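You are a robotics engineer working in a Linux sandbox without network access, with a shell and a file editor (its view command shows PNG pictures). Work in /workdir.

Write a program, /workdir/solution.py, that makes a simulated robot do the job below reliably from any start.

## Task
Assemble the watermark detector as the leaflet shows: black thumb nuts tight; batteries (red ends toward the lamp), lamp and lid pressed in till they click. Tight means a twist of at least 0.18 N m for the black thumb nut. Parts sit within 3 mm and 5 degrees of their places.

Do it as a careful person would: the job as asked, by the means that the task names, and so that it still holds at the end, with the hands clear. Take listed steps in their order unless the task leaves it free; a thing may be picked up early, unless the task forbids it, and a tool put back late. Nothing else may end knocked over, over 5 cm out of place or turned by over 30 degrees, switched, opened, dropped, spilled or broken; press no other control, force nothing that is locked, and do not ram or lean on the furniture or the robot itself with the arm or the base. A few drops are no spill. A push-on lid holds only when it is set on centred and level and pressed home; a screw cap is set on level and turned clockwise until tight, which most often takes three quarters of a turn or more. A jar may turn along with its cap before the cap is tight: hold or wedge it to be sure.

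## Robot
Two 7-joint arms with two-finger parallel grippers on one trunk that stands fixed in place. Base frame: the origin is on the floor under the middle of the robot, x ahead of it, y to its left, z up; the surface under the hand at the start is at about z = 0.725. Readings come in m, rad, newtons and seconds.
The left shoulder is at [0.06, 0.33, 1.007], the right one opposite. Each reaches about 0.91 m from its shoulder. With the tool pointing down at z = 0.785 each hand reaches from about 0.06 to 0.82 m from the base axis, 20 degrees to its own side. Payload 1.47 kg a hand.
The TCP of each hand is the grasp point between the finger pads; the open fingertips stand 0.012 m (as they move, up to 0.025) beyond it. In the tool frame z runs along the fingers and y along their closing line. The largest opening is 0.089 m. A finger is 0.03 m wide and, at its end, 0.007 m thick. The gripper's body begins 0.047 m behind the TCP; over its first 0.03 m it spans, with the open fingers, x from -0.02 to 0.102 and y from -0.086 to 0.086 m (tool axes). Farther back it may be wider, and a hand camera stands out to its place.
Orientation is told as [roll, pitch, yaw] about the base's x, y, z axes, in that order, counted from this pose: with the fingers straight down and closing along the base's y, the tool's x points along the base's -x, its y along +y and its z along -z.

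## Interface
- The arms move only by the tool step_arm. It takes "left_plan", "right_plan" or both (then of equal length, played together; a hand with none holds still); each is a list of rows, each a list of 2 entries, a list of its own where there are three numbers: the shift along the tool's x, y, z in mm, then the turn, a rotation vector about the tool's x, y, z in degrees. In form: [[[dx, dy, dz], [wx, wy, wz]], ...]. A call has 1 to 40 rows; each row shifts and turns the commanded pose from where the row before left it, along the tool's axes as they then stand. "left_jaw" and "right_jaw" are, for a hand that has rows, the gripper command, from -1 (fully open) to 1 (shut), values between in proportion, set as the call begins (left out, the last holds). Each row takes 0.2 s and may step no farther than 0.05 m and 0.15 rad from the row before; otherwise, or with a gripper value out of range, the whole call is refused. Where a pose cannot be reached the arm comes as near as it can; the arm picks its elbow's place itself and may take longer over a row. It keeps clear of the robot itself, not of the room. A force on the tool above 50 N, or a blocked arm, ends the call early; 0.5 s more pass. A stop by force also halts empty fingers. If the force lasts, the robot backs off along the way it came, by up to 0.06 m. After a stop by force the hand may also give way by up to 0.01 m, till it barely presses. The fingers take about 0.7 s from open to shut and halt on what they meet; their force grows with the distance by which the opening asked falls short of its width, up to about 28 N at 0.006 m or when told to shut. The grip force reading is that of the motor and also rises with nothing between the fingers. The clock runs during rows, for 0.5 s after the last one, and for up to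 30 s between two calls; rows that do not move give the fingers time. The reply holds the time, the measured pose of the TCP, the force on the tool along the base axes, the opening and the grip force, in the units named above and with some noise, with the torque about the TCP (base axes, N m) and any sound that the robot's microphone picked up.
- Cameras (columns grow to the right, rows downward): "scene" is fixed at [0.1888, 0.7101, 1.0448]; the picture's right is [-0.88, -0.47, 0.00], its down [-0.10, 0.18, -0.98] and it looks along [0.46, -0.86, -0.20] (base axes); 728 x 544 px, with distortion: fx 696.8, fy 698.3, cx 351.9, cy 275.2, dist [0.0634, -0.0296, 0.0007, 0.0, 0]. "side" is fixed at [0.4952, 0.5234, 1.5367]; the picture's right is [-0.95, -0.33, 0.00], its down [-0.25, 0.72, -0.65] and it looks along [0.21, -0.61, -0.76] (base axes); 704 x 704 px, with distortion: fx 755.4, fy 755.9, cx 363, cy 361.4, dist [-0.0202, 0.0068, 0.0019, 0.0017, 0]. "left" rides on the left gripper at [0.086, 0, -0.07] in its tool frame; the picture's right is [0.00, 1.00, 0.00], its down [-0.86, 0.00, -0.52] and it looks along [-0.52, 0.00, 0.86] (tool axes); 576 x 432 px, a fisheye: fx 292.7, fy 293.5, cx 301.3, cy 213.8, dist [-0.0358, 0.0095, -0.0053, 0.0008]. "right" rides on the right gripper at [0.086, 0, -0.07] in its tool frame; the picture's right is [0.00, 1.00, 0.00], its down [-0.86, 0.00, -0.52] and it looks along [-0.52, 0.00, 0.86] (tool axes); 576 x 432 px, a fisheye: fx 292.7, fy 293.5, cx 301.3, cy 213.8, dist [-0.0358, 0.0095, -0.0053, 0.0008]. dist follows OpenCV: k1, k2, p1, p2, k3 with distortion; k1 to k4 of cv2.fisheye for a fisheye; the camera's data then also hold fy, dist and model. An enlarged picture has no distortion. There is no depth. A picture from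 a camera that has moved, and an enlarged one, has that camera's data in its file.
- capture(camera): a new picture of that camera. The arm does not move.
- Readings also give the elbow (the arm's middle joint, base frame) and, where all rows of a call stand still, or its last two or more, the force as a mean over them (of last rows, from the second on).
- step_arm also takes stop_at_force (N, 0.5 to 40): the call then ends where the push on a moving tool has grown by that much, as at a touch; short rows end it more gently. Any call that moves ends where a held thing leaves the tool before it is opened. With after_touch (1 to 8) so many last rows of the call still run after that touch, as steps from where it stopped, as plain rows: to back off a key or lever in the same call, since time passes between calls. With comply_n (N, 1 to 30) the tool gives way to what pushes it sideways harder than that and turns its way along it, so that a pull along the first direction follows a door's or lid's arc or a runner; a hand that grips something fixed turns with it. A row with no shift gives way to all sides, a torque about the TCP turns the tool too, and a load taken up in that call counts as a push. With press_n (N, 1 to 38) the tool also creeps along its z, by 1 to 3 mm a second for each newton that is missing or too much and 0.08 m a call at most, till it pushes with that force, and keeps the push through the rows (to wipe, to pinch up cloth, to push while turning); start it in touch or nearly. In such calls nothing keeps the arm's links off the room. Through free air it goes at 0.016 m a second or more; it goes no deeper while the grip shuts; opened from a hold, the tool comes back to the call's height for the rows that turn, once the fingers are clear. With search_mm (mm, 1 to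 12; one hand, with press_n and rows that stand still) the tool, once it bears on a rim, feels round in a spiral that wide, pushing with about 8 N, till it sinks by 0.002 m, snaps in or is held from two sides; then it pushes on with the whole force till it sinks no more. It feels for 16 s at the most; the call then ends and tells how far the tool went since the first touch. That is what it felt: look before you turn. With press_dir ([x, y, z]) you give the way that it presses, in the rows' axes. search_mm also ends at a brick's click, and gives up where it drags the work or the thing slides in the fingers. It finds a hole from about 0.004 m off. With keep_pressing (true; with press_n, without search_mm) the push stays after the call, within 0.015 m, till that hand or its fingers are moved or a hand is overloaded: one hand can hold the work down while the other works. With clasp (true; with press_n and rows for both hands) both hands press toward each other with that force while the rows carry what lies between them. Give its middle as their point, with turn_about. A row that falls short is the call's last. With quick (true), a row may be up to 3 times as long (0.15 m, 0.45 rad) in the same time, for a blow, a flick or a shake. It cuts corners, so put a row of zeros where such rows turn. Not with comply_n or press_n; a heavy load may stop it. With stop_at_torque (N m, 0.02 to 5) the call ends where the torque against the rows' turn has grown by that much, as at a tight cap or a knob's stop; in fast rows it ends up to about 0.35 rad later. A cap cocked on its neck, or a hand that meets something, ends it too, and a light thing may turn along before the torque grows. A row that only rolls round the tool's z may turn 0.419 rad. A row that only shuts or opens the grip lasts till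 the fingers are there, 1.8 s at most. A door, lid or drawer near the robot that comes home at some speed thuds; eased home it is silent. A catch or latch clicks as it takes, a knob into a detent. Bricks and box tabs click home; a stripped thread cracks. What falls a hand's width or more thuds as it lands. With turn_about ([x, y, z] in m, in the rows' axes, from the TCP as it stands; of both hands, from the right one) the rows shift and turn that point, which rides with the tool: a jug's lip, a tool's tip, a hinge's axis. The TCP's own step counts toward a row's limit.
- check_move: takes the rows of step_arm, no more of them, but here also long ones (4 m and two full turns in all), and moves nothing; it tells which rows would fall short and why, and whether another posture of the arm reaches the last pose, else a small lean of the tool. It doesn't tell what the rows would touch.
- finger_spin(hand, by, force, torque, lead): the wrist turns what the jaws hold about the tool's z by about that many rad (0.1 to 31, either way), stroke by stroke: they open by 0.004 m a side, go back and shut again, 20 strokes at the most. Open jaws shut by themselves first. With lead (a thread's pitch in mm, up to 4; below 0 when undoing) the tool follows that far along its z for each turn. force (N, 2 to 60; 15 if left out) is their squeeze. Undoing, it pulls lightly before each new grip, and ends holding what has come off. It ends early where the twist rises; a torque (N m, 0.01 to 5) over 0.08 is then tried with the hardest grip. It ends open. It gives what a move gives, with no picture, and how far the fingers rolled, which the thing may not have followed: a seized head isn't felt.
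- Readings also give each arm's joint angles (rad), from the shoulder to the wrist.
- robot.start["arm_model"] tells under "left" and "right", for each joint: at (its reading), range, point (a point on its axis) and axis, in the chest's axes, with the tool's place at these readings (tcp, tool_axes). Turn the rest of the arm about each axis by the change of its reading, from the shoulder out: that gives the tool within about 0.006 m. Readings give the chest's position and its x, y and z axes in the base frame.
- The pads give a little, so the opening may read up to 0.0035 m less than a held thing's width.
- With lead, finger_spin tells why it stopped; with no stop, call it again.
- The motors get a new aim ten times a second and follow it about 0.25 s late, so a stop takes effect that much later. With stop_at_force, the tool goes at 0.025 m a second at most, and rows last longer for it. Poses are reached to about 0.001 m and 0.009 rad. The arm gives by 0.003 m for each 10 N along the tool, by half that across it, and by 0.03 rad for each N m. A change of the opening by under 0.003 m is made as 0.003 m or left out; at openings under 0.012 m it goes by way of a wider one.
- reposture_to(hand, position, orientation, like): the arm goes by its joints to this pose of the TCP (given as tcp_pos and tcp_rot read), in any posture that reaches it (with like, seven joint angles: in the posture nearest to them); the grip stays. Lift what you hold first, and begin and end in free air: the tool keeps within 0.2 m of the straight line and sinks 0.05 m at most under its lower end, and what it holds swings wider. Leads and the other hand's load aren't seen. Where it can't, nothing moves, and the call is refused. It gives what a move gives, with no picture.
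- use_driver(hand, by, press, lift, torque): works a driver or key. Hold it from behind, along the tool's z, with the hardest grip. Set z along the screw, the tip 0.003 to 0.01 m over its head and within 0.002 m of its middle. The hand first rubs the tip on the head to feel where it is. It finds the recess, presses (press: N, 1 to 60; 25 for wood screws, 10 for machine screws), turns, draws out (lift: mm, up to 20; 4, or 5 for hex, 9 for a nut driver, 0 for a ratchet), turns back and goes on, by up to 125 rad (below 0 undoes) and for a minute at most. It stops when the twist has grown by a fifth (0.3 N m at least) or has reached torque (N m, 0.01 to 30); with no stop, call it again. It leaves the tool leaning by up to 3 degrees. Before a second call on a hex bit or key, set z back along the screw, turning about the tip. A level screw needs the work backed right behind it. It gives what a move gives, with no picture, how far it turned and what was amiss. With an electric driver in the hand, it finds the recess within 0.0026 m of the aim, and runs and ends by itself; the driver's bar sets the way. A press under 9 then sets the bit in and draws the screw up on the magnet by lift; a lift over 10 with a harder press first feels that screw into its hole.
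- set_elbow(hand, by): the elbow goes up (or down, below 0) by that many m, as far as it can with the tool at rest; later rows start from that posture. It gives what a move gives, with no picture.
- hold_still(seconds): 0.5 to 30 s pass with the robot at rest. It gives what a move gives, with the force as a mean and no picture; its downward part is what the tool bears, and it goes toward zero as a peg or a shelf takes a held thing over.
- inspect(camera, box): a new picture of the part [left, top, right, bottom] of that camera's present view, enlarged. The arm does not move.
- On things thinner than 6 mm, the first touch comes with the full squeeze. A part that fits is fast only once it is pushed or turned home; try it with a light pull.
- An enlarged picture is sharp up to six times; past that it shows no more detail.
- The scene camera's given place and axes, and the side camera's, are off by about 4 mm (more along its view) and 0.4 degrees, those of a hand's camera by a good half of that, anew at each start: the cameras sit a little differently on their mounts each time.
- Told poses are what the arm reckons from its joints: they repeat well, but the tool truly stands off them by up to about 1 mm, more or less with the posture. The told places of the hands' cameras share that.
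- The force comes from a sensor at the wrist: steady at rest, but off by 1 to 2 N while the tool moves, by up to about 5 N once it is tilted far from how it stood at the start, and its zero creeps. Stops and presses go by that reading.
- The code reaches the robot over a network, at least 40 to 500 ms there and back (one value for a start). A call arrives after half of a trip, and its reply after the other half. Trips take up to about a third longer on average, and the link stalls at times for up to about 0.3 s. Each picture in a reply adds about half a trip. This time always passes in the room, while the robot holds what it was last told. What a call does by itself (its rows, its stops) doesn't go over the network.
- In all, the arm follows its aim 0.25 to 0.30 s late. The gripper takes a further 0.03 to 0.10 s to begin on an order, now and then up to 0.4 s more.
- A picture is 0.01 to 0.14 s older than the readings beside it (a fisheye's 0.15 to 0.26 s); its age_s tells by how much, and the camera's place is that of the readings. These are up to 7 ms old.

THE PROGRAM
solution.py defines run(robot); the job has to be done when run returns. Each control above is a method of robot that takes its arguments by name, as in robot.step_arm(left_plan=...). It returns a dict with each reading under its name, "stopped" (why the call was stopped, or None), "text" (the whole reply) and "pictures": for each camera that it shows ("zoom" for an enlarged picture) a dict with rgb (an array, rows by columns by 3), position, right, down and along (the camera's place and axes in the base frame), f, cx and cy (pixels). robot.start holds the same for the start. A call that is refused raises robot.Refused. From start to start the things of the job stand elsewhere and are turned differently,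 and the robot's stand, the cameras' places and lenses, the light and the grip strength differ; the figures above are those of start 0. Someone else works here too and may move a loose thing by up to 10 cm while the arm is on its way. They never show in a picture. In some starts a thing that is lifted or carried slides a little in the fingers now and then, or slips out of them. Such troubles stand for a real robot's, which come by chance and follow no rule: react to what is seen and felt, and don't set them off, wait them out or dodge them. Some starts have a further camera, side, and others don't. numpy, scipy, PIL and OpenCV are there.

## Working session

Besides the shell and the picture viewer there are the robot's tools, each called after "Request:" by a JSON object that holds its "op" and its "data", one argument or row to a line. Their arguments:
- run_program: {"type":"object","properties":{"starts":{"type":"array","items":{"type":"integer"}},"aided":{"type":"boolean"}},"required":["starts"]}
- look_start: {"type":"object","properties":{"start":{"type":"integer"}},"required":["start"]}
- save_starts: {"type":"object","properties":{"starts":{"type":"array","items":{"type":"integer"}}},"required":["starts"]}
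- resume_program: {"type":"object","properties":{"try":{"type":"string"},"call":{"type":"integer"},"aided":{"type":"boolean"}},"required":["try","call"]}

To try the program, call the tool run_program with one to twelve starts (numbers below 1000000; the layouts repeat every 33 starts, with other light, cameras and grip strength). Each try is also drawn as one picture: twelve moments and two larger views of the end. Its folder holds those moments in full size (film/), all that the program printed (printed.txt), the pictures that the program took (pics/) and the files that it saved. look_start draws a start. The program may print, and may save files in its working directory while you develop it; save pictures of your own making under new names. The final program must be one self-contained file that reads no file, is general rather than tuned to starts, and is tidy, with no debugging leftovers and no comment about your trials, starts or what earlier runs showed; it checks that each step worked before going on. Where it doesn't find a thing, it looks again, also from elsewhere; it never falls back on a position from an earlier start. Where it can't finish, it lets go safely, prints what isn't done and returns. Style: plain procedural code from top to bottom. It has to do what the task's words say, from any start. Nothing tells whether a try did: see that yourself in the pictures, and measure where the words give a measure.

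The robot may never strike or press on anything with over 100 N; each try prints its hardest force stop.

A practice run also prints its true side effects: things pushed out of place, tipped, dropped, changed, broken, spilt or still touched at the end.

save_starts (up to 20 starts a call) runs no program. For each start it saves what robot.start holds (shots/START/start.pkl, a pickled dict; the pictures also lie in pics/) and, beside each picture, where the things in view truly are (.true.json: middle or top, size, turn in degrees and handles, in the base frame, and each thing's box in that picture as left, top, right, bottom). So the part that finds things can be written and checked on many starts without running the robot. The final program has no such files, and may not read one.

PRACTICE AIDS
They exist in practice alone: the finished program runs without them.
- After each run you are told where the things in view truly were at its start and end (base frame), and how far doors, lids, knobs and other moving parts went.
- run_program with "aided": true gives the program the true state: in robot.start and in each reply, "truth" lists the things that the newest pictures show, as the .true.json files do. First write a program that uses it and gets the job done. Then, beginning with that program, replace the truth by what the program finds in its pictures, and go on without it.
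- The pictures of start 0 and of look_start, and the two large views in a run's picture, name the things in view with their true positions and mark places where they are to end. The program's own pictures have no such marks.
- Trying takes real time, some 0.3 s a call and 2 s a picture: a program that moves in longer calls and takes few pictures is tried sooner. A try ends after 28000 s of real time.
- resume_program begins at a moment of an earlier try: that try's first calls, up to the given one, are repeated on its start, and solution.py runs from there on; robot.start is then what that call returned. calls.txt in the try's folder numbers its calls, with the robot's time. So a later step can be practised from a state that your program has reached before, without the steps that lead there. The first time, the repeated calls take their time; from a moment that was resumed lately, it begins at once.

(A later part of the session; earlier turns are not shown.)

```bash
cd /workdir; cat src/g_*.py
```

```text
# ---------------------------------------------------------------- handling

NUDGES = [(0, 0)] * 2 + [(r * np.cos(k * 1.05), r * np.sin(k * 1.05)) for r in (0.8, 1.6) for k in (0, 3, 1, 4, 2, 5)]
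ROLL, PITCH, NUT_GAP, OVER_NUT = 2.5, 1 * MM, 36 * MM, 21.8 * MM
ATTEMPTS = 14
TIGHT = 0.235  # N m: the twist asked for, with a margin


def forget(part):
    world.last_seen = part.pose[:3, 3]
    world.loose = [other for other in world.loose if other is not part]


def turned_fit(thing, T, view, others):
    """The best fit of the thing near T, whichever way round it lies."""
    return best_of(judge(thing, T @ turn, [view], (3, 3, 1, 1, 1, 3), others) for turn in look_alikes(thing))


def sight(hand, part):
    """Brings the part's pose up to date from close by."""
    thing, before = part.thing, part.pose
    others = assembly(world.placed) + companions(thing, before)
    restings = [shifted(before, before[:3, 3] * [-1, -1, 0])] if thing.name in world.handled else RESTINGS[thing.name]
    view = look(hand, before[:3, 3], norm(thing.half) + 15 * MM)
    T, score = judge(thing, before, [view], (10, 10, 0.2, 0.3, 0.3, 10), others)
    anew, better = recognise(thing, before[:2, 3], view, restings)
    if thing.name in world.handled:
        anew, better = best_of([(anew, better), turned_fit(thing, T, view, others)])
    if better > score + 0.05:
        T, score = judge(thing, anew, [view], (3, 3, 0.2, 0.3, 0.3, 3), others)
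    if score < FAINT:
        forget(part)
        raise Trouble(f"the {thing.name} is not where it was")
    part.pose = T = min((T @ turn for turn in symmetries(thing)), key=lambda other: norm(other - before))
    moved = untwist(inv(before) @ T)
    if norm(moved[:3]) > 12 * MM or norm(moved[3:]) > 16 * DEG or abs(T[2, 3] - before[2, 3]) > 2.5 * MM:
        raise Trouble(f"the {thing.name} lies otherwise than it seemed")


def close_on(hand, target, width, spare, name, thin=False):
    """Comes down on the thing, feeling its way, and grips it. For a thin thing the tips go right down to the table."""
    up = unit(UP - target[2, 1] * target[:3, 1])
    glide(hand, straight(world.aim[hand], shifted(target, up * 0.03), 0.02), width + spare)
    if move(hand, shifted(target, up * MM), 0.005, stop_at_force=6, settle=1):
        raise Trouble(f"the fingers met something on the way down to the {name}")
    home_in(hand, target, 0.7 * MM, 3)
    if thin:
        play(hand, [], width + 4 * MM, settle=2)
        lower(hand, 7 * MM, 2.5, 0.001)
    play(hand, [], 0.0, settle=1)
    if abs(opening(hand) - width) > 2.5 * MM:
        raise Trouble(f"the fingers did not close on the {name}")


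def let_go(hand, gap):
    play(hand, [], gap, settle=2)
    world.held = None
    rise(hand, 0.04)


def pick(way):
    """Grips the part and lifts it. One that the fingers keep missing is looked for anew."""
    hand, part = way.hand, way.part
    world.misses += 1
    if world.misses == 3:
        world.handled.add(part.thing.name)
        forget(part)
        raise Trouble(f"the {part.thing.name} can't be gripped as it seems to lie")
    use(hand)
    travel(hand, shifted(part.pose @ way.grip, UP * 0.05), min(way.width + 30 * MM, WIDE_OPEN))
    sight(hand, part)
    world.handled.add(part.thing.name)
    thin = part.pose[2, 3] + half_height(part.thing, part.pose) < TABLE + 7.5 * MM
    close_on(hand, part.pose @ way.grip, way.width, 12 * MM, part.thing.name, thin)
    off = untwist(inv(tool(hand)) @ part.pose @ way.grip)
    way.held = way.gripped = twist(off * [1, 0, 1, 0, 1, 0]) @ inv(way.grip)
    world.held, world.misses = way, 0
    glide(hand, straight(world.aim[hand], shifted(world.aim[hand], UP * 0.02), 0.005))


def set_down(way, goal):
    hand = way.hand
    use(hand)
    travel(hand, shifted(goal @ inv(way.held), UP * 0.025))
    if not lower(hand, 0.035, 4, 0.003):
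        raise Trouble(f"the {way.part.thing.name} did not come to rest on the table")
    way.part.pose = shifted(goal, ((tool(hand) @ way.held)[:3, 3] - goal[:3, 3]) * [1, 1, 0])
    let_go(hand, way.width + 12 * MM)


def put_aside(way):
    """Sets the held part down on a free spot of the table, as nearly upright as the hand can."""
    part = way.part
    goals = np.array([free_places(part, side) for side in sides(part.thing)])
    costs = np.array([10 * quarter_turns(part.thing, side) + np.arange(goals.shape[1]) * 0.002 for side in goals[:, 0]])
    goals, tools = goals.reshape(-1, 4, 4), goals.reshape(-1, 4, 4) @ inv(way.held)
    costs = costs.ravel() + lean_cost(tools) - 3 * np.minimum(tips_over_table(tools, way.width) / MM, 0)
    room = clearance(tools, way.width + 12 * MM, surroundings(part) + assembly(world.placed))
    costs += effort(tools)[HANDS.index(way.hand)] + crowding(room, 2 * MM)
    if not np.isfinite(costs).any():
        raise Trouble(f"there is no place to set the {part.thing.name} down")
    set_down(way, goals[costs.argmin()])


def slide_base(way):
    """Draws the base over the table to its new place."""
    hand, others = way.hand, assembly(world.placed)[1:]
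    use(hand)
    travel(hand, shifted(world.base @ way.grip, UP * 0.07), WIDE_OPEN)
    fit_base(look(hand, apply(world.base, UP * PLATE * MM), 0.11), others)
    start = world.base
    close_on(hand, start @ way.grip, way.width, 10 * MM, BASE.name)
    stopped = play(hand, [between(start, way.goal, share) @ way.grip for share in np.arange(1, 37) / 36], settle=2)
    T = tool(hand) @ inv(way.grip)
    world.base = pose((T[0, 3], T[1, 3], TABLE), heading(T))
    world.covered |= maximum_filter(footprint(assembly(0)), 11)
    let_go(hand, way.width + 10 * MM)
    rise(hand, 0.03, WIDE_OPEN)
    fit_base(look(hand, apply(world.base, UP * PLATE * MM), 0.11), assembly(world.placed)[1:])
    if stopped:
        raise Trouble("the base did not slide freely")


def shove(number, part):
    """Pushes a part that can't be gripped where it lies; afterwards it and the base are looked at anew."""
    way = shoving(number, part)
    if way is None:
        raise Trouble(f"no hand can get at the {part.thing.name}")
    hand = way.hand
    calibrate(hand)
    use(hand)
    travel(hand, shifted(way.start, UP * 0.05), 0.0)
    part.pose, world.calibrated, world.misses = shifted(part.pose, way.shift / 2), [], 0
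    world.handled.add(part.thing.name)
    forget(part)
    if lower(hand, 0.053 if tips_over_table(way.start, 0.0) < 2 * MM else 0.05, 4, 0.003):
        move(hand, shifted(world.aim[hand], UP * 0.8 * MM))
    move(hand, shifted(world.aim[hand], way.shift), 0.004, stop_at_force=12, settle=1)
    move(hand, shifted(world.aim[hand], -unit(way.shift) * 4 * MM))
    rise(hand, 0.05)


def in_seat(number, T):
    """Whether the part at T lies in its seat, pressed home or not."""
    step, off = STEPS[number], off_seat(number, T)
    return (norm(off[:2]) < 2 * MM and abs(off[2]) < (step.rest + 2.5) * MM
            and norm(off[3:5]) < (5 + step.rest) * DEG and abs(off[5]) < 16 * DEG)


def count_in(part):
    world.loose = [other for other in world.loose if other is not part]
    world.handled.discard(part.thing.name)
    world.placed += 1


def count_out(number):
    world.placed, world.last_seen = number, (world.base @ seat_of(STEPS[number]))[:3, 3]
    world.handled.add(STEPS[number].thing.name)


def bring(number):
    """Gets the part for this step into its seat. Of two alike, one that has fallen onto the base goes first."""
    thing = STEPS[number].thing
    for _ in range(8):
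        find([BASE, thing])
        parts = [part for part in world.loose if part.thing is thing]
        parts = [part for part in parts if over_base(part.pose[:3, 3])] or parts
        for part in parts:
            if in_seat(number, part.pose) and world.misses < 4:
                return count_in(part)
        way = choose(number, parts)
        if way and world.misses < 5:
            calibrate(way.hand)
            pick(way)
            if way.goal is None:
                return insert(number, way)
            set_down(way, way.goal)
            continue
        slide = None if way or over_base(parts[0].pose[:3, 3]) else better_place(number)
        if slide:
            slide_base(slide)
        else:
            shove(number, way.part if way else parts[0])
    raise Trouble(f"the {thing.name} does not get to its place")


def measure(number, way):
    """Sees the held part and the base in one picture; the part may have slid in the fingers."""
    hand, thing, others = way.hand, way.part.thing, assembly(number)
    T, axes = tool(hand) @ way.held, tool(hand)[:3, :3]
    view = look(hand, (T[:3, 3] + (world.base @ way.seat)[:3, 3]) / 2, 0.065)
    fit_base(view, others[1:] + [(thing.solids, T)])
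    T, score = judge(thing, T, [view], (2, 1, 0.3, 0.5, 1, 0.5), others, axes)
    slid, better = best_of(judge(thing, shifted(tool(hand) @ way.gripped, axes[:, 2] * dz * MM), [view],
                                 (1.5, 1, 4, 0.5, 6, 0.5), others, axes) for dz in (-4, 0, 4, 8))
    if max(score, better) > 0.05:
        way.held = inv(tool(hand)) @ (slid if better > max(1.12 * score, score + 0.03) else T)


def insert(number, way):
    """Lowers the held part into its seat, and tries a little to the side where it catches on the rim."""
    hand, step = way.hand, STEPS[number]

    def above(height, nudge=(0, 0)):
        return shifted(world.base @ way.seat @ inv(way.held), np.r_[nudge, height] * MM)

    travel(hand, above(step.rim + 30))
    measure(number, way)
    glide(hand, straight(world.aim[hand], above(step.rim + 10), 0.01))
    measure(number, way)
    for nudge in NUDGES:
        move(hand, above(step.rim + 3), 0.004, settle=2, stop_at_force=10)
        if opening(hand) < way.width - 3 * MM:
            break
        measure(number, way)
        home_in(hand, above(step.rim + 2.5, nudge))
        lower(hand, (step.rim - step.rest + 5) * MM)
        if tool(hand)[2, 3] < above(step.rest + 2)[2, 3]:
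            let_go(hand, letting_go(way.width))
            return count_in(way.part)
        glide(hand, straight(world.aim[hand], at_height(world.aim[hand], above(step.rim + 3)[2, 3]), 0.004))
    raise Trouble(f"the {step.thing.name} does not go into its seat")


def telling_viewpoints(hand, thing, T, others):
    """The poses from which the hand sees much of the thing's outline, the nearest first."""
    targets, lens = viewpoints(hand, T[:3, 3], 0.19), world.lens[hand]
    cameras = [SimpleNamespace(lens=lens, rgb=lens["rgb"], camera=at @ world.camera_in_tool[hand]) for at in targets]
    counts = np.array([outline(thing, T, camera, others).count for camera in cameras])
    return sorted((at for at, count in zip(targets, counts) if count >= 0.7 * counts.max()),
                  key=lambda at: abs(roll_of(hand, at) - last_joint(hand)))


def seat_height(number):
    """Looks at the part that was put in last, and gives how far above its seat it is. If it is not there, it counts as
    loose again, unless it is a nut that has been turned on its thread."""
    step, thing, point = STEPS[number], STEPS[number].thing, (world.base @ seat_of(STEPS[number]))[:3, 3]
    hand = max(HANDS, key=lambda h: len(viewpoints(h, point, 0.19)) + 12 * (h == world.active))
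    use(hand)
    targets = telling_viewpoints(hand, thing, world.base @ seat_of(step), assembly(number))
    for target in targets[::1 + len(targets) // 3]:
        travel(hand, target, WIDE_OPEN)
        view = look(hand, point, 0.075)
        fit_base(view, assembly(number + 1)[1:])
        seat = world.base @ seat_of(step)
        T, score = best_of(judge(thing, shifted(seat, UP * dz * MM), [view], (0.3, 0.3, 3, 2, 2, 1), assembly(number))
                           for dz in np.arange(0, step.rest + 3.1, 3))
        if in_seat(number, T) and score > max(SURE, 0.8 * turned_fit(thing, T, view, assembly(number))[1]):
            return T[2, 3] - point[2]
    T, score = examine(hand, thing, point[:2], number)
    if score > FAINT and in_seat(number, T):
        return T[2, 3] - point[2]
    if number not in world.fastened:
        count_out(number)
        if score > SURE:
            remember(thing, T)
    raise Trouble(f"the {thing.name} does not sit in its place")


def press(number):
    """Presses the part home with the closed fingertips until it clicks."""
    step = STEPS[number]
    top = np.array(step.seat) * MM + UP * step.thing.half[2]
    grips = np.array([tips_at(top, yaw * DEG, tilt, 0.0, 0.5 * MM) for yaw in range(0, 360, 90) for tilt in TILTS[:5]])
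    tools = world.base @ grips
    costs = effort(tools) + 3 * lean_cost(tools) + crowding(clearance(grips, 0.0, built(number)), 1.5 * MM)
    way = cheapest(costs + 0.05 * norm(tools - tool(world.active), axis=(1, 2)), SimpleNamespace(target=tools))
    if way is None:
        raise Trouble(f"no hand can press on the {step.thing.name}")
    calibrate(way.hand)
    use(way.hand)
    travel(way.hand, shifted(way.target, UP * 0.02), 0.0)
    for force in (20, 33):
        home_in(way.hand, shifted(way.target, UP * (step.rest + 3) * MM), 0.7 * MM, 3)
        lower(way.hand, (step.rest + 6 + 0.5 * force) * MM, force, 0.001)
        glide(way.hand, straight(world.aim[way.hand], shifted(way.target, UP * 0.012), 0.005))
        if any("snap" in line or "click" in line for line in world.heard):
            return
    if seat_height(number) > 0.7 * MM:
        world.misses += 2
        count_out(number)
        raise Trouble(f"the {step.thing.name} has not clicked home")


def turn(hand, by, row=0.41, **options):
    """Rolls the tool about its axis; going forward it sinks with the thread."""
    count = int(abs(by) / row) + 1
    whole = np.array([0, 0, max(by, 0) / (2 * np.pi) * PITCH, 0, 0, by])
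    return play(hand, [world.aim[hand] @ twist(whole * (i + 1) / count) for i in range(count)], **options)


def twist_felt(hand):
    return world.reading[hand + "_torque"][2]


def see_posts(hand):
    fit_base(look(hand, apply(world.base, np.array([POCKET - 20, 0, PLATE]) * MM), 0.085), assembly(world.placed)[1:])


def stroke(hand, angle, gently):
    """Turns the gripped nut till the angle or the wrist's range is used up, the fingers begin to slide down it, or it
    is tight. The hand bears on it, so that the base stays put. Gives the angle turned and whether it is tight."""
    first, level, tight = last_joint(hand), tool(hand)[2, 3], False
    last = min(first + angle, ROLL)
    move(hand, shifted(world.aim[hand], -UP * (3 if gently else 1) * MM), settle=2)
    while not tight and last_joint(hand) < last - 0.2 and tool(hand)[2, 3] > level - 1.5 * MM:
        by, row = (min(last - last_joint(hand), 0.6), 0.101) if gently else (last - last_joint(hand), 0.41)
        stopped = turn(hand, by, row, settle=2, stop_at_torque=float(np.clip(TIGHT - twist_felt(hand), 0.1, 0.3)))
        if stopped and "torque" not in world.reading["stopped"]:
            raise Trouble(f"the turning was stopped ({world.reading['stopped']})")
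        tight = stopped or twist_felt(hand) > TIGHT - 0.02
        if not tight and twist_felt(hand) > 0.08:
            see_posts(hand)
    move(hand, at_height(world.aim[hand], tool(hand)[2, 3]))
    return last_joint(hand) - first, tight


def screw(number, height, turns, gently):
    """Turns the nut down its post, stroke by stroke. Gives the angle turned and whether it ended tight."""
    def over_nut(hand, angle):
        left = max(height - angle / (2 * np.pi) * PITCH, 0)
        return rolled(hand, (world.base @ seat_of(STEPS[number]))[:3, 3] + UP * (left + OVER_NUT), -UP, -ROLL)

    way = cheapest(np.diag(effort(np.array([over_nut(hand, 0) for hand in HANDS])))[:, None], SimpleNamespace())
    if way is None:
        raise Trouble("no hand can turn the nut")
    hand, turned = way.hand, 0.0
    calibrate(hand)
    use(hand)
    travel(hand, shifted(over_nut(hand, 0), UP * 0.04), 0.06)
    see_posts(hand)
    close_on(hand, over_nut(hand, 0), 2 * NUT.half[0], 10 * MM, NUT.name)
    world.fastened.add(number)
    for _ in range(12):
        angle, tight = stroke(hand, turns * 2 * np.pi - turned, gently)
        turned += angle
        if tight or turned > turns * 2 * np.pi - 0.5:
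            break
        play(hand, [], NUT_GAP, settle=1)
        turn(hand, -ROLL - last_joint(hand))
        move(hand, at_height(world.aim[hand], over_nut(hand, turned)[2, 3]), settle=1)
        play(hand, [], 0.0, settle=1)
    let_go(hand, NUT_GAP)
    return turned, tight


def run_down(number):
    """Runs the nut down its post till it is nearly on the frame."""
    for _ in range(3):
        height = seat_height(number)
        if height < 2.2 * MM:
            return
        screw(number, height, min(height / PITCH - 1, 5), False)
    raise Trouble("the nut does not run down its post")


def tighten(numbers):
    """Tightens the nuts by turns, so that the frame stays level, until neither gives any more."""
    for round_ in range(8):
        turned, tight = screw(numbers[round_ % 2], 1.5 * MM * (round_ < 2), 4, True)
        if not tight:
            raise Trouble("the nut does not get tight")
        if round_ >= 2 and turned < 0.25:
            return
    raise Trouble("the nuts keep giving way")


def carry_out(number):
    step = STEPS[number]
    if world.placed <= number:
        bring(number)
    find([BASE])
    if step.thing is NUT:
        run_down(number)
        if STEPS[number - 1].thing is NUT:
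            tighten((number, number - 1))
    else:
        seat_height(number)
        if step.clicks:
            press(number)
    world.misses, world.heard = 0, []


def recover():
    """Frees the hand after trouble: a part that it still holds is set down, one that it has lost is looked for."""
    way, hand = world.held, world.held.hand if world.held else world.active
    world.aim = {side: tool(side) for side in HANDS}
    play(hand, [], settle=4)
    if way and opening(hand) < 2 * MM:
        way.part.pose, world.held = tool(hand), None
        forget(way.part)
    if world.held is None:
        play(hand, [], opening(hand) + 8 * MM, settle=2)
    rise(hand, max(TRAVEL - tool(hand)[2, 3], 0))
    if world.held:
        find([BASE])
        put_aside(way)


def persist(work, *arguments):
    """Tries the work again after each trouble, up to a limit; tells whether it got done."""
    for attempt in range(ATTEMPTS):
        try:
            if attempt:
                recover()
            work(*arguments)
            return True
        except Trouble as trouble:
            print("Trouble:", trouble)
    return False


def prepare():
    """Finds the base and the parts, and draws the base to where the hands can work on it."""
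    for place in OVERVIEW:
        look_for(*place, 0.38)
    find([BASE])
    try:
        find(missing())
    except Trouble as trouble:
        print("So far", trouble)
    for _ in range(2):
        way = better_place(0)
        if way:
            calibrate(way.hand)
            slide_base(way)


def clear_hands():
    for hand in HANDS:
        park(hand)


def run(robot):
    begin(robot)
    done = 0
    if persist(prepare):
        while done < len(STEPS) and persist(carry_out, done):
            done += 1
    if done < len(STEPS):
        print("Not done:", ", ".join(step.thing.name for step in STEPS[done:]))
        persist(recover)
    else:
        print("The detector is assembled.")
    persist(clear_hands)
```

```bash
cd /workdir; cat src/x_debug.py; cat lg.sh; cat off.py; cat t17.py; cat t18.py; cat t2.py; cat drop.py
```

```text
import pickle, time, traceback, builtins
np.set_printoptions(precision=2, suppress=True, linewidth=250)
SHOWN, LOGF, RESUME, STOP_AT, TROUBLES, LAST = [0], open("log.txt", "w"), None, None, [], {}


def log(*a):
    builtins.print(f"[{world.reading['clock']:.0f} #{world.robot.n}]", *[np.round(x, 4) if isinstance(x, float) else x for x in a], file=LOGF, flush=True)


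def print(*a):
    log("PRINT", *a)
    builtins.print(f"[{world.reading['clock']:.0f} p{world.placed}]", *a)


def six(T):
    return untwist(T) * np.repeat([1000, 57.3], 3)


def show(name, view, items, score, others=()):
    im = (255 * (view.rgb[..., ::-1] / 255) ** 0.7).astype(np.uint8).copy()
    for th, T in items:
        seen = outline(th, T, view, [o for o in others if o[0] is not th.solids or norm(o[1] - T) > 1e-6] + [view.hand])
        if seen.count < 3:
            continue
        _, _, off, found, px = find_edges(view, seen, 0.6 * MM)
        for a, o, f in zip(pixels(view, seen.place), off, found):
            cv2.circle(im, (int(a[0] * 16), int(a[1] * 16)), 16, (0, 255, 0) if f and abs(o) < max(.35 * MM, .8 * px) else (0, 0, 255), -1, cv2.LINE_AA, 4)
    SHOWN[0] += 1
    name = f"v{SHOWN[0]:03d}_{name}"
    cv2.putText(im, name, (4, 14), 0, 0.5, (0, 255, 255))
    cv2.imwrite(name + ".jpg", im)
    lens = dict(view.lens); lens["rgb"] = cv2.imencode(".png", lens["rgb"])[1]
    pickle.dump(dict(pic=lens, tool=view.tool, gap=2 * (view.hand[0][2].centre[1] * -1 - 0.0035), mount=inv(view.told) @ view.camera, tint=view.table,
                     items=[(th.name, T) for th, T in items], base=world.base, placed=world.placed), open(name + ".pkl", "wb"))
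    return name


class Counting:
    def __init__(self, robot, n=0):
        self.r, self.n, self.start, self.Refused = robot, n, robot.start, robot.Refused

    def __getattr__(self, name):
        def call(**kw):
            self.n += 1
            return getattr(self.r, name)(**kw)
        return call


ALL = {t.name: t for t in (BASE, STAMP, BLOCK, FRAME, NUT, FILTER, LAMP, BATTERY, LID)}


def freeze(x):
    if isinstance(x, Solid):
        return ("solid", tuple(x))
    if isinstance(x, SimpleNamespace):
        return ("thing", x.name) if hasattr(x, "edges") else ("ns", freeze(vars(x)))
    if isinstance(x, dict):
        return {k: freeze(v) for k, v in x.items()}
    if isinstance(x, list):
        return [freeze(v) for v in x]
    if isinstance(x, tuple):
        return ("tuple", [freeze(v) for v in x])
    return x


def thaw(x):
    if isinstance(x, dict):
        return {k: thaw(v) for k, v in x.items()}
    if isinstance(x, list):
        return [thaw(v) for v in x]
    if isinstance(x, tuple):
        k, v = x
        return Solid(*v) if k == "solid" else ALL[v] if k == "thing" else SimpleNamespace(**thaw(v)) if k == "ns" else tuple(thaw(v))
    return x



def checkpoint(name, **extra):
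    d = {k: v for k, v in vars(world).items() if k not in ("robot", "seatings")}
    pickle.dump(freeze(dict(world=d, extra=extra, n=world.robot.n)), open(f"cp_{name}.pk", "wb"))
    log("CHECKPOINT", name, "call", world.robot.n)


def restore(robot, path):
    d = thaw(pickle.load(open("/workdir/runs/" + path, "rb")))
    world.fastened, world.handled, world.dismissed = set(), set(), []
    vars(world).update(d["world"])
    world.misses = 0
    world.robot, world.seatings = Counting(robot, d["n"]), {}
    return SimpleNamespace(**d["extra"])


def state(hand):
    r = world.reading
    return f"tcp {np.array(r[hand + '_tcp_pos']) * 1000} F {r[hand + '_contact_force']} T {r[hand + '_torque']} gap {r[hand + '_finger_gap']} gf {r[hand + '_gripper_force']} j7 {last_joint(hand):.2f}"


def hook(name, before=None, after=None):
    f = globals()[name]

    def wrapped(*a, **k):
        if before:
            before(*a, **k)
        try:
            r = f(*a, **k)
        except Trouble:
            if after and name in ("sight", "measure", "seat_height", "fit_base", "calibrate"):
                after("FAILED", *a, **k)
            raise
        if after:
            after(r, *a, **k)
        return r
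    globals()[name] = wrapped


def a_look(view, *a):
    LAST["view"], LAST["fits"], LAST["base"] = view, [], None
    if len(a) == 1:
        log("  wide", show("wide", view, [], 0))


def a_judge(r, thing, *a, **k):
    LAST["fits"].append((thing, r[0], r[1]))


def best_fit(name, others=()):
    if not LAST["fits"]:
        return show(name, LAST["view"], [], 0)
    thing, T, score = max(LAST["fits"], key=lambda f: f[2])
    items = [(thing, T)] + ([(BASE, world.base)] if LAST["base"] is not None and world.base is not None else [])
    return f"{show(name, LAST['view'], items, score, list(others) + [(thing.solids, T)])} {thing.name} {np.array([f[2] for f in LAST['fits']])} at {T[:3, 3] * 1000} {heading(T) / DEG:.0f} base {LAST['base']}"


def a_fit(r, thing, *a, **k):
    if thing is BASE:
        LAST["base"] = round(float(r[1]), 2)


def near_assembly():
    return [] if world.base is None else assembly(world.placed)


def a_play(r, hand, path, gap=None, settle=0, **o):
    notes = [l for l in world.reading["text"].split("\n") if l and "joints allow" not in l and not l.startswith(("left_", "right_", "clock", "chest"))]
    if notes or ("stop_at_torque" in o and twist_felt(hand) > 0.06):
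        log("    play", hand, len(path), o, state(hand), [n[:110] for n in notes])


def b_step(number):
    log("STEP", number, STEPS[number].thing.name)
    if number not in LAST:
        LAST[number] = 1
        checkpoint(str(number))
    if number == STOP_AT:
        raise SystemExit


def a_way(w, *a):
    log("  way", w and (w.hand, round(w.cost, 2), "w", round(w.width * 1000), "grip", six(w.grip), "part", getattr(w, "part", None) and w.part.pose[:3, 3] * 1000, "goal", w.goal if w.goal is None else (w.goal[:2, 3] * 1000, round(heading(w.goal) / DEG))))


def a_measure(r, number, way):
    log("  measure", r or "", best_fit("measure", near_assembly()), "held", six(way.held @ way.grip), "base", world.base is not None and np.r_[world.base[:3, 3] * 1000, heading(world.base) / DEG])


def a_lower(r, hand, *a):
    w = world.held
    log("  lowered", r, a, state(hand), "" if not w or w.goal is not None or world.base is None else six(inv(world.base @ pose(w.seat[:3, 3])) @ tool(hand) @ w.held @ inv(w.seat) @ pose(w.seat[:3, 3])))


hook("look", after=a_look)
hook("judge", after=a_judge)
hook("fit", after=a_fit)
hook("play", after=a_play)
hook("recognise", before=lambda *a: LAST.update(n=len(LAST["fits"])), after=lambda r, *a: LAST["n"] or log("  recognise", best_fit("rec")))


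def a_fathom(r, thing, views, xy, known):
    T, score = r
    names = [show("fathom", v, [] if T is None else [(thing, T)], score, known) for v in views]
    pickle.dump(freeze(dict(thing=thing, xy=xy, known=known, names=names)), open(names[0] + ".known", "wb"))
    log("  fathom", names, thing.name, xy * 1000, "score", score, T is not None and (T[:3, 3] * 1000, "up", T[2, :3], "heading", round(heading(T) / DEG)))


hook("fathom", after=a_fathom)
hook("put_aside", before=lambda way: log("  PUT ASIDE", state(way.hand)))
hook("remember", after=lambda r, thing, T: log("  FOUND", thing.name, T[:3, 3] * 1000, round(heading(T) / DEG)))
hook("sight", after=lambda r, *a: log("  sight", r or "", best_fit("sight", near_assembly())))
hook("carry_out", before=b_step)
hook("choose", after=a_way)
hook("better_place", after=a_way)
hook("shoving", after=lambda w, n, part: log("  SHOVE", part.thing.name, part.pose[:3, 3] * 1000, w and (w.hand, round(w.cost, 2), w.start[:3, 3] * 1000, w.shift * 1000)))
hook("measure", after=a_measure)
hook("lower", after=a_lower)
hook("close_on", after=lambda r, hand, *a: log("  closed", state(hand)))
hook("seat_height", after=lambda r, n: log("  seat_height", r if isinstance(r, str) else r * 1000, best_fit("seat", near_assembly()[:n + 1])))
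hook("unwind", before=lambda hand: log("  UNWIND", world.reading[hand + "_joint angles"]), after=lambda r, hand: log("  unwound", world.reading[hand + "_joint angles"]))
hook("screw", after=lambda r, *a: log("  screwed", a, r))
hook("calibrate", after=lambda r, hand: log("  calibrated", r or "", hand, world.calibrated, six(world.mount[hand])))
hook("slide_base", after=lambda r, way: log("  slid", np.r_[world.base[:3, 3] * 1000, heading(world.base) / DEG], LAST["base"], show("slid", LAST["view"], [(BASE, world.base)], 0)))
hook("fit_base", after=lambda r, view, *a: r and log("  base lost", LAST["base"], show("lost", view, [], 0)))
ATTEMPTS = 4
real_run, real_begin = run, begin


def run(robot):
    global begin, prepare
    t0 = time.time()
    if RESUME:
        begin = lambda r: restore(robot, RESUME)
        first, real_carry = int(RESUME.split("_")[-1][:-3]), carry_out
        prepare = lambda: None
        globals()["carry_out"] = lambda n: n >= first and real_carry(n)
    try:
        real_run(Counting(robot))
    except SystemExit:
        pass
    except Exception:
        print(traceback.format_exc()[-900:])
    log("real seconds", time.time() - t0)
#!/bin/bash
# lg.sh RUN [from-pattern] [n]
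sed 's/np.float64//g; s/array//g; s/  */ /g' runs/$1/log.txt | cut -c1-${W:-230} | awk -v p="${2:-.}" '$0~p{f=1} f' | head -${3:-60}
exec(open('/workdir/dv.py').read())
_x=open('/workdir/src/x_debug.py').read()
exec(_x[_x.index('def freeze'):_x.index('def checkpoint')])
def restore(path):
    d=thaw(pickle.load(open('/workdir/runs/'+path,'rb')))
    world.fastened, world.handled, world.dismissed = set(), set(), []
    vars(world).update(d['world']); world.seatings={}
def picture():
    im=np.stack([world.bare*120,(room_map(surroundings()+assembly(0))>0)*200,world.paper*150],-1).astype(np.uint8)
    for j,x in enumerate(world.leaflets):
        if x<1.09: im[int((x-MAP_LOW[0])/MAP_STEP),j]=255
    im[footprint(assembly(0))]=(255,0,255)
    im[footprint(surroundings())]=(0,0,255)
    return im[::-1,::-1]
exec(open('/workdir/off.py').read())
print({n:len(look_alikes(t)) for n,t in ALL.items()}, six(look_alikes(LAMP)[0]))
import re
fs=[f for r in sys.argv[1].split(',') for f in sorted(glob.glob(f'runs/{r}*/v*_s[ie]*.pkl'))]
for f in fs:
    v,d=load(f)
    if not d.items or d.items[0][0].name not in [n for n in ALL if re.search(sys.argv[2],n)]: continue
    th,T=d.items[0]
    world.base=d.base
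    if 'seat' in f and not f.startswith('runs/03'): others=assembly(d.placed-1)
    elif 'seat' in f: others=assembly(0)+[(FILTER.solids,d.base@seat_of(STEPS[5]))]
    else: others=companions(th,T)
    r=[judge(th,T@turn,[v],(3,3,3,3,3,3),others)[1] for turn in [np.eye(4)]+look_alikes(th)]
    print(f[5:],th.name[:8],np.array(r))
exec(open('/workdir/off.py').read())
import os
ims=[]
for f in sorted(f for p in sys.argv[1].split(',') for f in glob.glob(f'runs/{p}*.known')):
    k=thaw(pickle.load(open(f,'rb'))); dirn=os.path.dirname(f)
    vs=[load(f'{dirn}/{n}.pkl') for n in k['names']]
    th=k['thing']
    t=time.time(); T,s=fathom(th,[v for v,_ in vs],k['xy'],k['known'])
    old=vs[0][1].items[0][1] if vs[0][1].items else None
    ch=min(norm(untwist(inv(old)@T@u)[3:]) for u in symmetries(th))/DEG
    print(f[5:-13],th.name[:10],round(s,2),T[:3,3]*1000,'up',T[2,:3],'moved',round(norm(T[:3,3]-old[:3,3])*1000,1),round(ch),'%.0fs'%(time.time()-t),flush=True)
    if len(sys.argv)>2 or ch>10 or norm(T[:3,3]-old[:3,3])>0.002: ims+=[draw(v,[(th,T)],k['known']) for v,_ in vs]
if ims: montage(ims,4,sc=0.6)
import sys,pickle,time,glob
exec(''.join(open(f).read() for f in sorted(glob.glob('/workdir/src/[a-f]_*.py'))))
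from tab import truth
ALL={t.name:t for t in (BASE,STAMP,BLOCK,FRAME,NUT,FILTER,LAMP,BATTERY,LID)}
def setup(s):
    d=pickle.load(open(f'shots/{s}/start.pkl','rb')); cache=getattr(world,'seatings',{}); begin(SimpleNamespace(start=d)); world.seatings=cache
    for f in glob.glob(f'runs/020_start{s+33}/survey.pkl'):
        for v in pickle.load(open(f,'rb')): note_table(make_view(v['pic'],v['tool'],0.0888,np.eye(4),v['tint']))
    for t in truth(s):
        if t['name'] in ALL: remember(ALL[t['name']],pose((*t['centre'][:2],0),t['yaw']*DEG)@RESTINGS[t['name']][0])
    note_table(make_view(d['pictures']['left'],tool('left'),0.0888,np.eye(4)))
def picture():
    im=np.stack([world.bare*120,(room_map(surroundings()+assembly(0))>0)*200,world.paper*150],-1).astype(np.uint8)
    for j,x in enumerate(world.leaflets):
        if x<1.09: im[int((x-MAP_LOW[0])/MAP_STEP),j]=255
    im[footprint(assembly(0))]=(255,0,255)
    return im[::-1,::-1]
if __name__=='__main__':
  ims=[]
  for s in map(int,sys.argv[1:]):
    setup(s); t0=time.time(); o=f'{s} {outlook(0,world.base[None])[0]:.1f}'
    for _ in range(2):
        w=better_place(0)
        if not w: break
        o+=f' SLIDE {w.hand[0]}{w.cost:.1f} {np.round((w.goal-world.base)[:2,3]*1000)} {wrap(heading(w.goal)-heading(world.base))/DEG:.0f}'; world.base=w.goal
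    ims.append(picture()); o+=f' {time.time()-t0:.0f}s'
    for n,step in enumerate(STEPS):
        w=choose(n,[p for p in world.loose if p.thing is STEPS[n].thing])
        o+=' '+step.thing.name.split()[-1][:2]+':'+('--' if w is None else f'{w.hand[0] if w.goal is None else w.hand[0].upper()}{w.cost:.1f}')
        if w: world.loose[:]=[p for p in world.loose if p is not w.part]
    print(o,f'{time.time()-t0:.0f}s',flush=True)
  print([len(v.cost) for v in world.seatings.values()])
  while len(ims)%6: ims.append(ims[0]*0)
  cv2.imwrite('/tmp/m.png',np.vstack([np.hstack(ims[i:i+6]) for i in range(0,len(ims),6)]))
ATTEMPTS = 9
run_down = tighten = lambda *a: None
real_insert, DROPPED = insert, []


def insert(number, way):
    if DROPPED.count(STEPS[number]) >= TIMES:
        return real_insert(number, way)
    DROPPED.append(STEPS[number])
    rng = np.random.default_rng(int(world.reading["clock"] * 1000))
    hand = way.hand
    path = route(hand, shifted(world.base @ way.seat @ inv(way.held), UP * (STEPS[number].rim + 30) * MM))
    k = int(rng.uniform(*SPAN) * len(path))
    play(hand, path[:k] or path[:1])
    play(hand, path[k:k + 2], min(way.width + 14 * MM, WIDE_OPEN), settle=2)
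    play(hand, [], 0.0, settle=1)
    raise Trouble(f"DROP {way.part.thing.name} {k}/{len(path)}")


def run(robot):
    try:
        STEPS[:] = [STEPS[k] for k in KEEP[int(robot.start["left_tcp_pos"][0] * 10000) % len(KEEP)]]
        begin(Counting(robot))
        persist(prepare)
        while world.placed < len(STEPS):
            n = world.placed
            if not persist(carry_out, n):
                print("GIVEN UP", STEPS[n].thing.name)
                checkpoint(f"fail{n}")
                persist(recover)
                if world.placed == n:
                    gone = [p for p in world.loose if p.thing is STEPS[n].thing][:1]
                    world.stands += [(p.thing.solids, p.pose) for p in gone]
                    world.loose = [p for p in world.loose if not any(p is g for g in gone)]
                    STEPS.pop(n)
                    world.seatings = {}
                world.misses = 0
        persist(clear_hands)
    except Exception:
        print(traceback.format_exc()[-900:])
```

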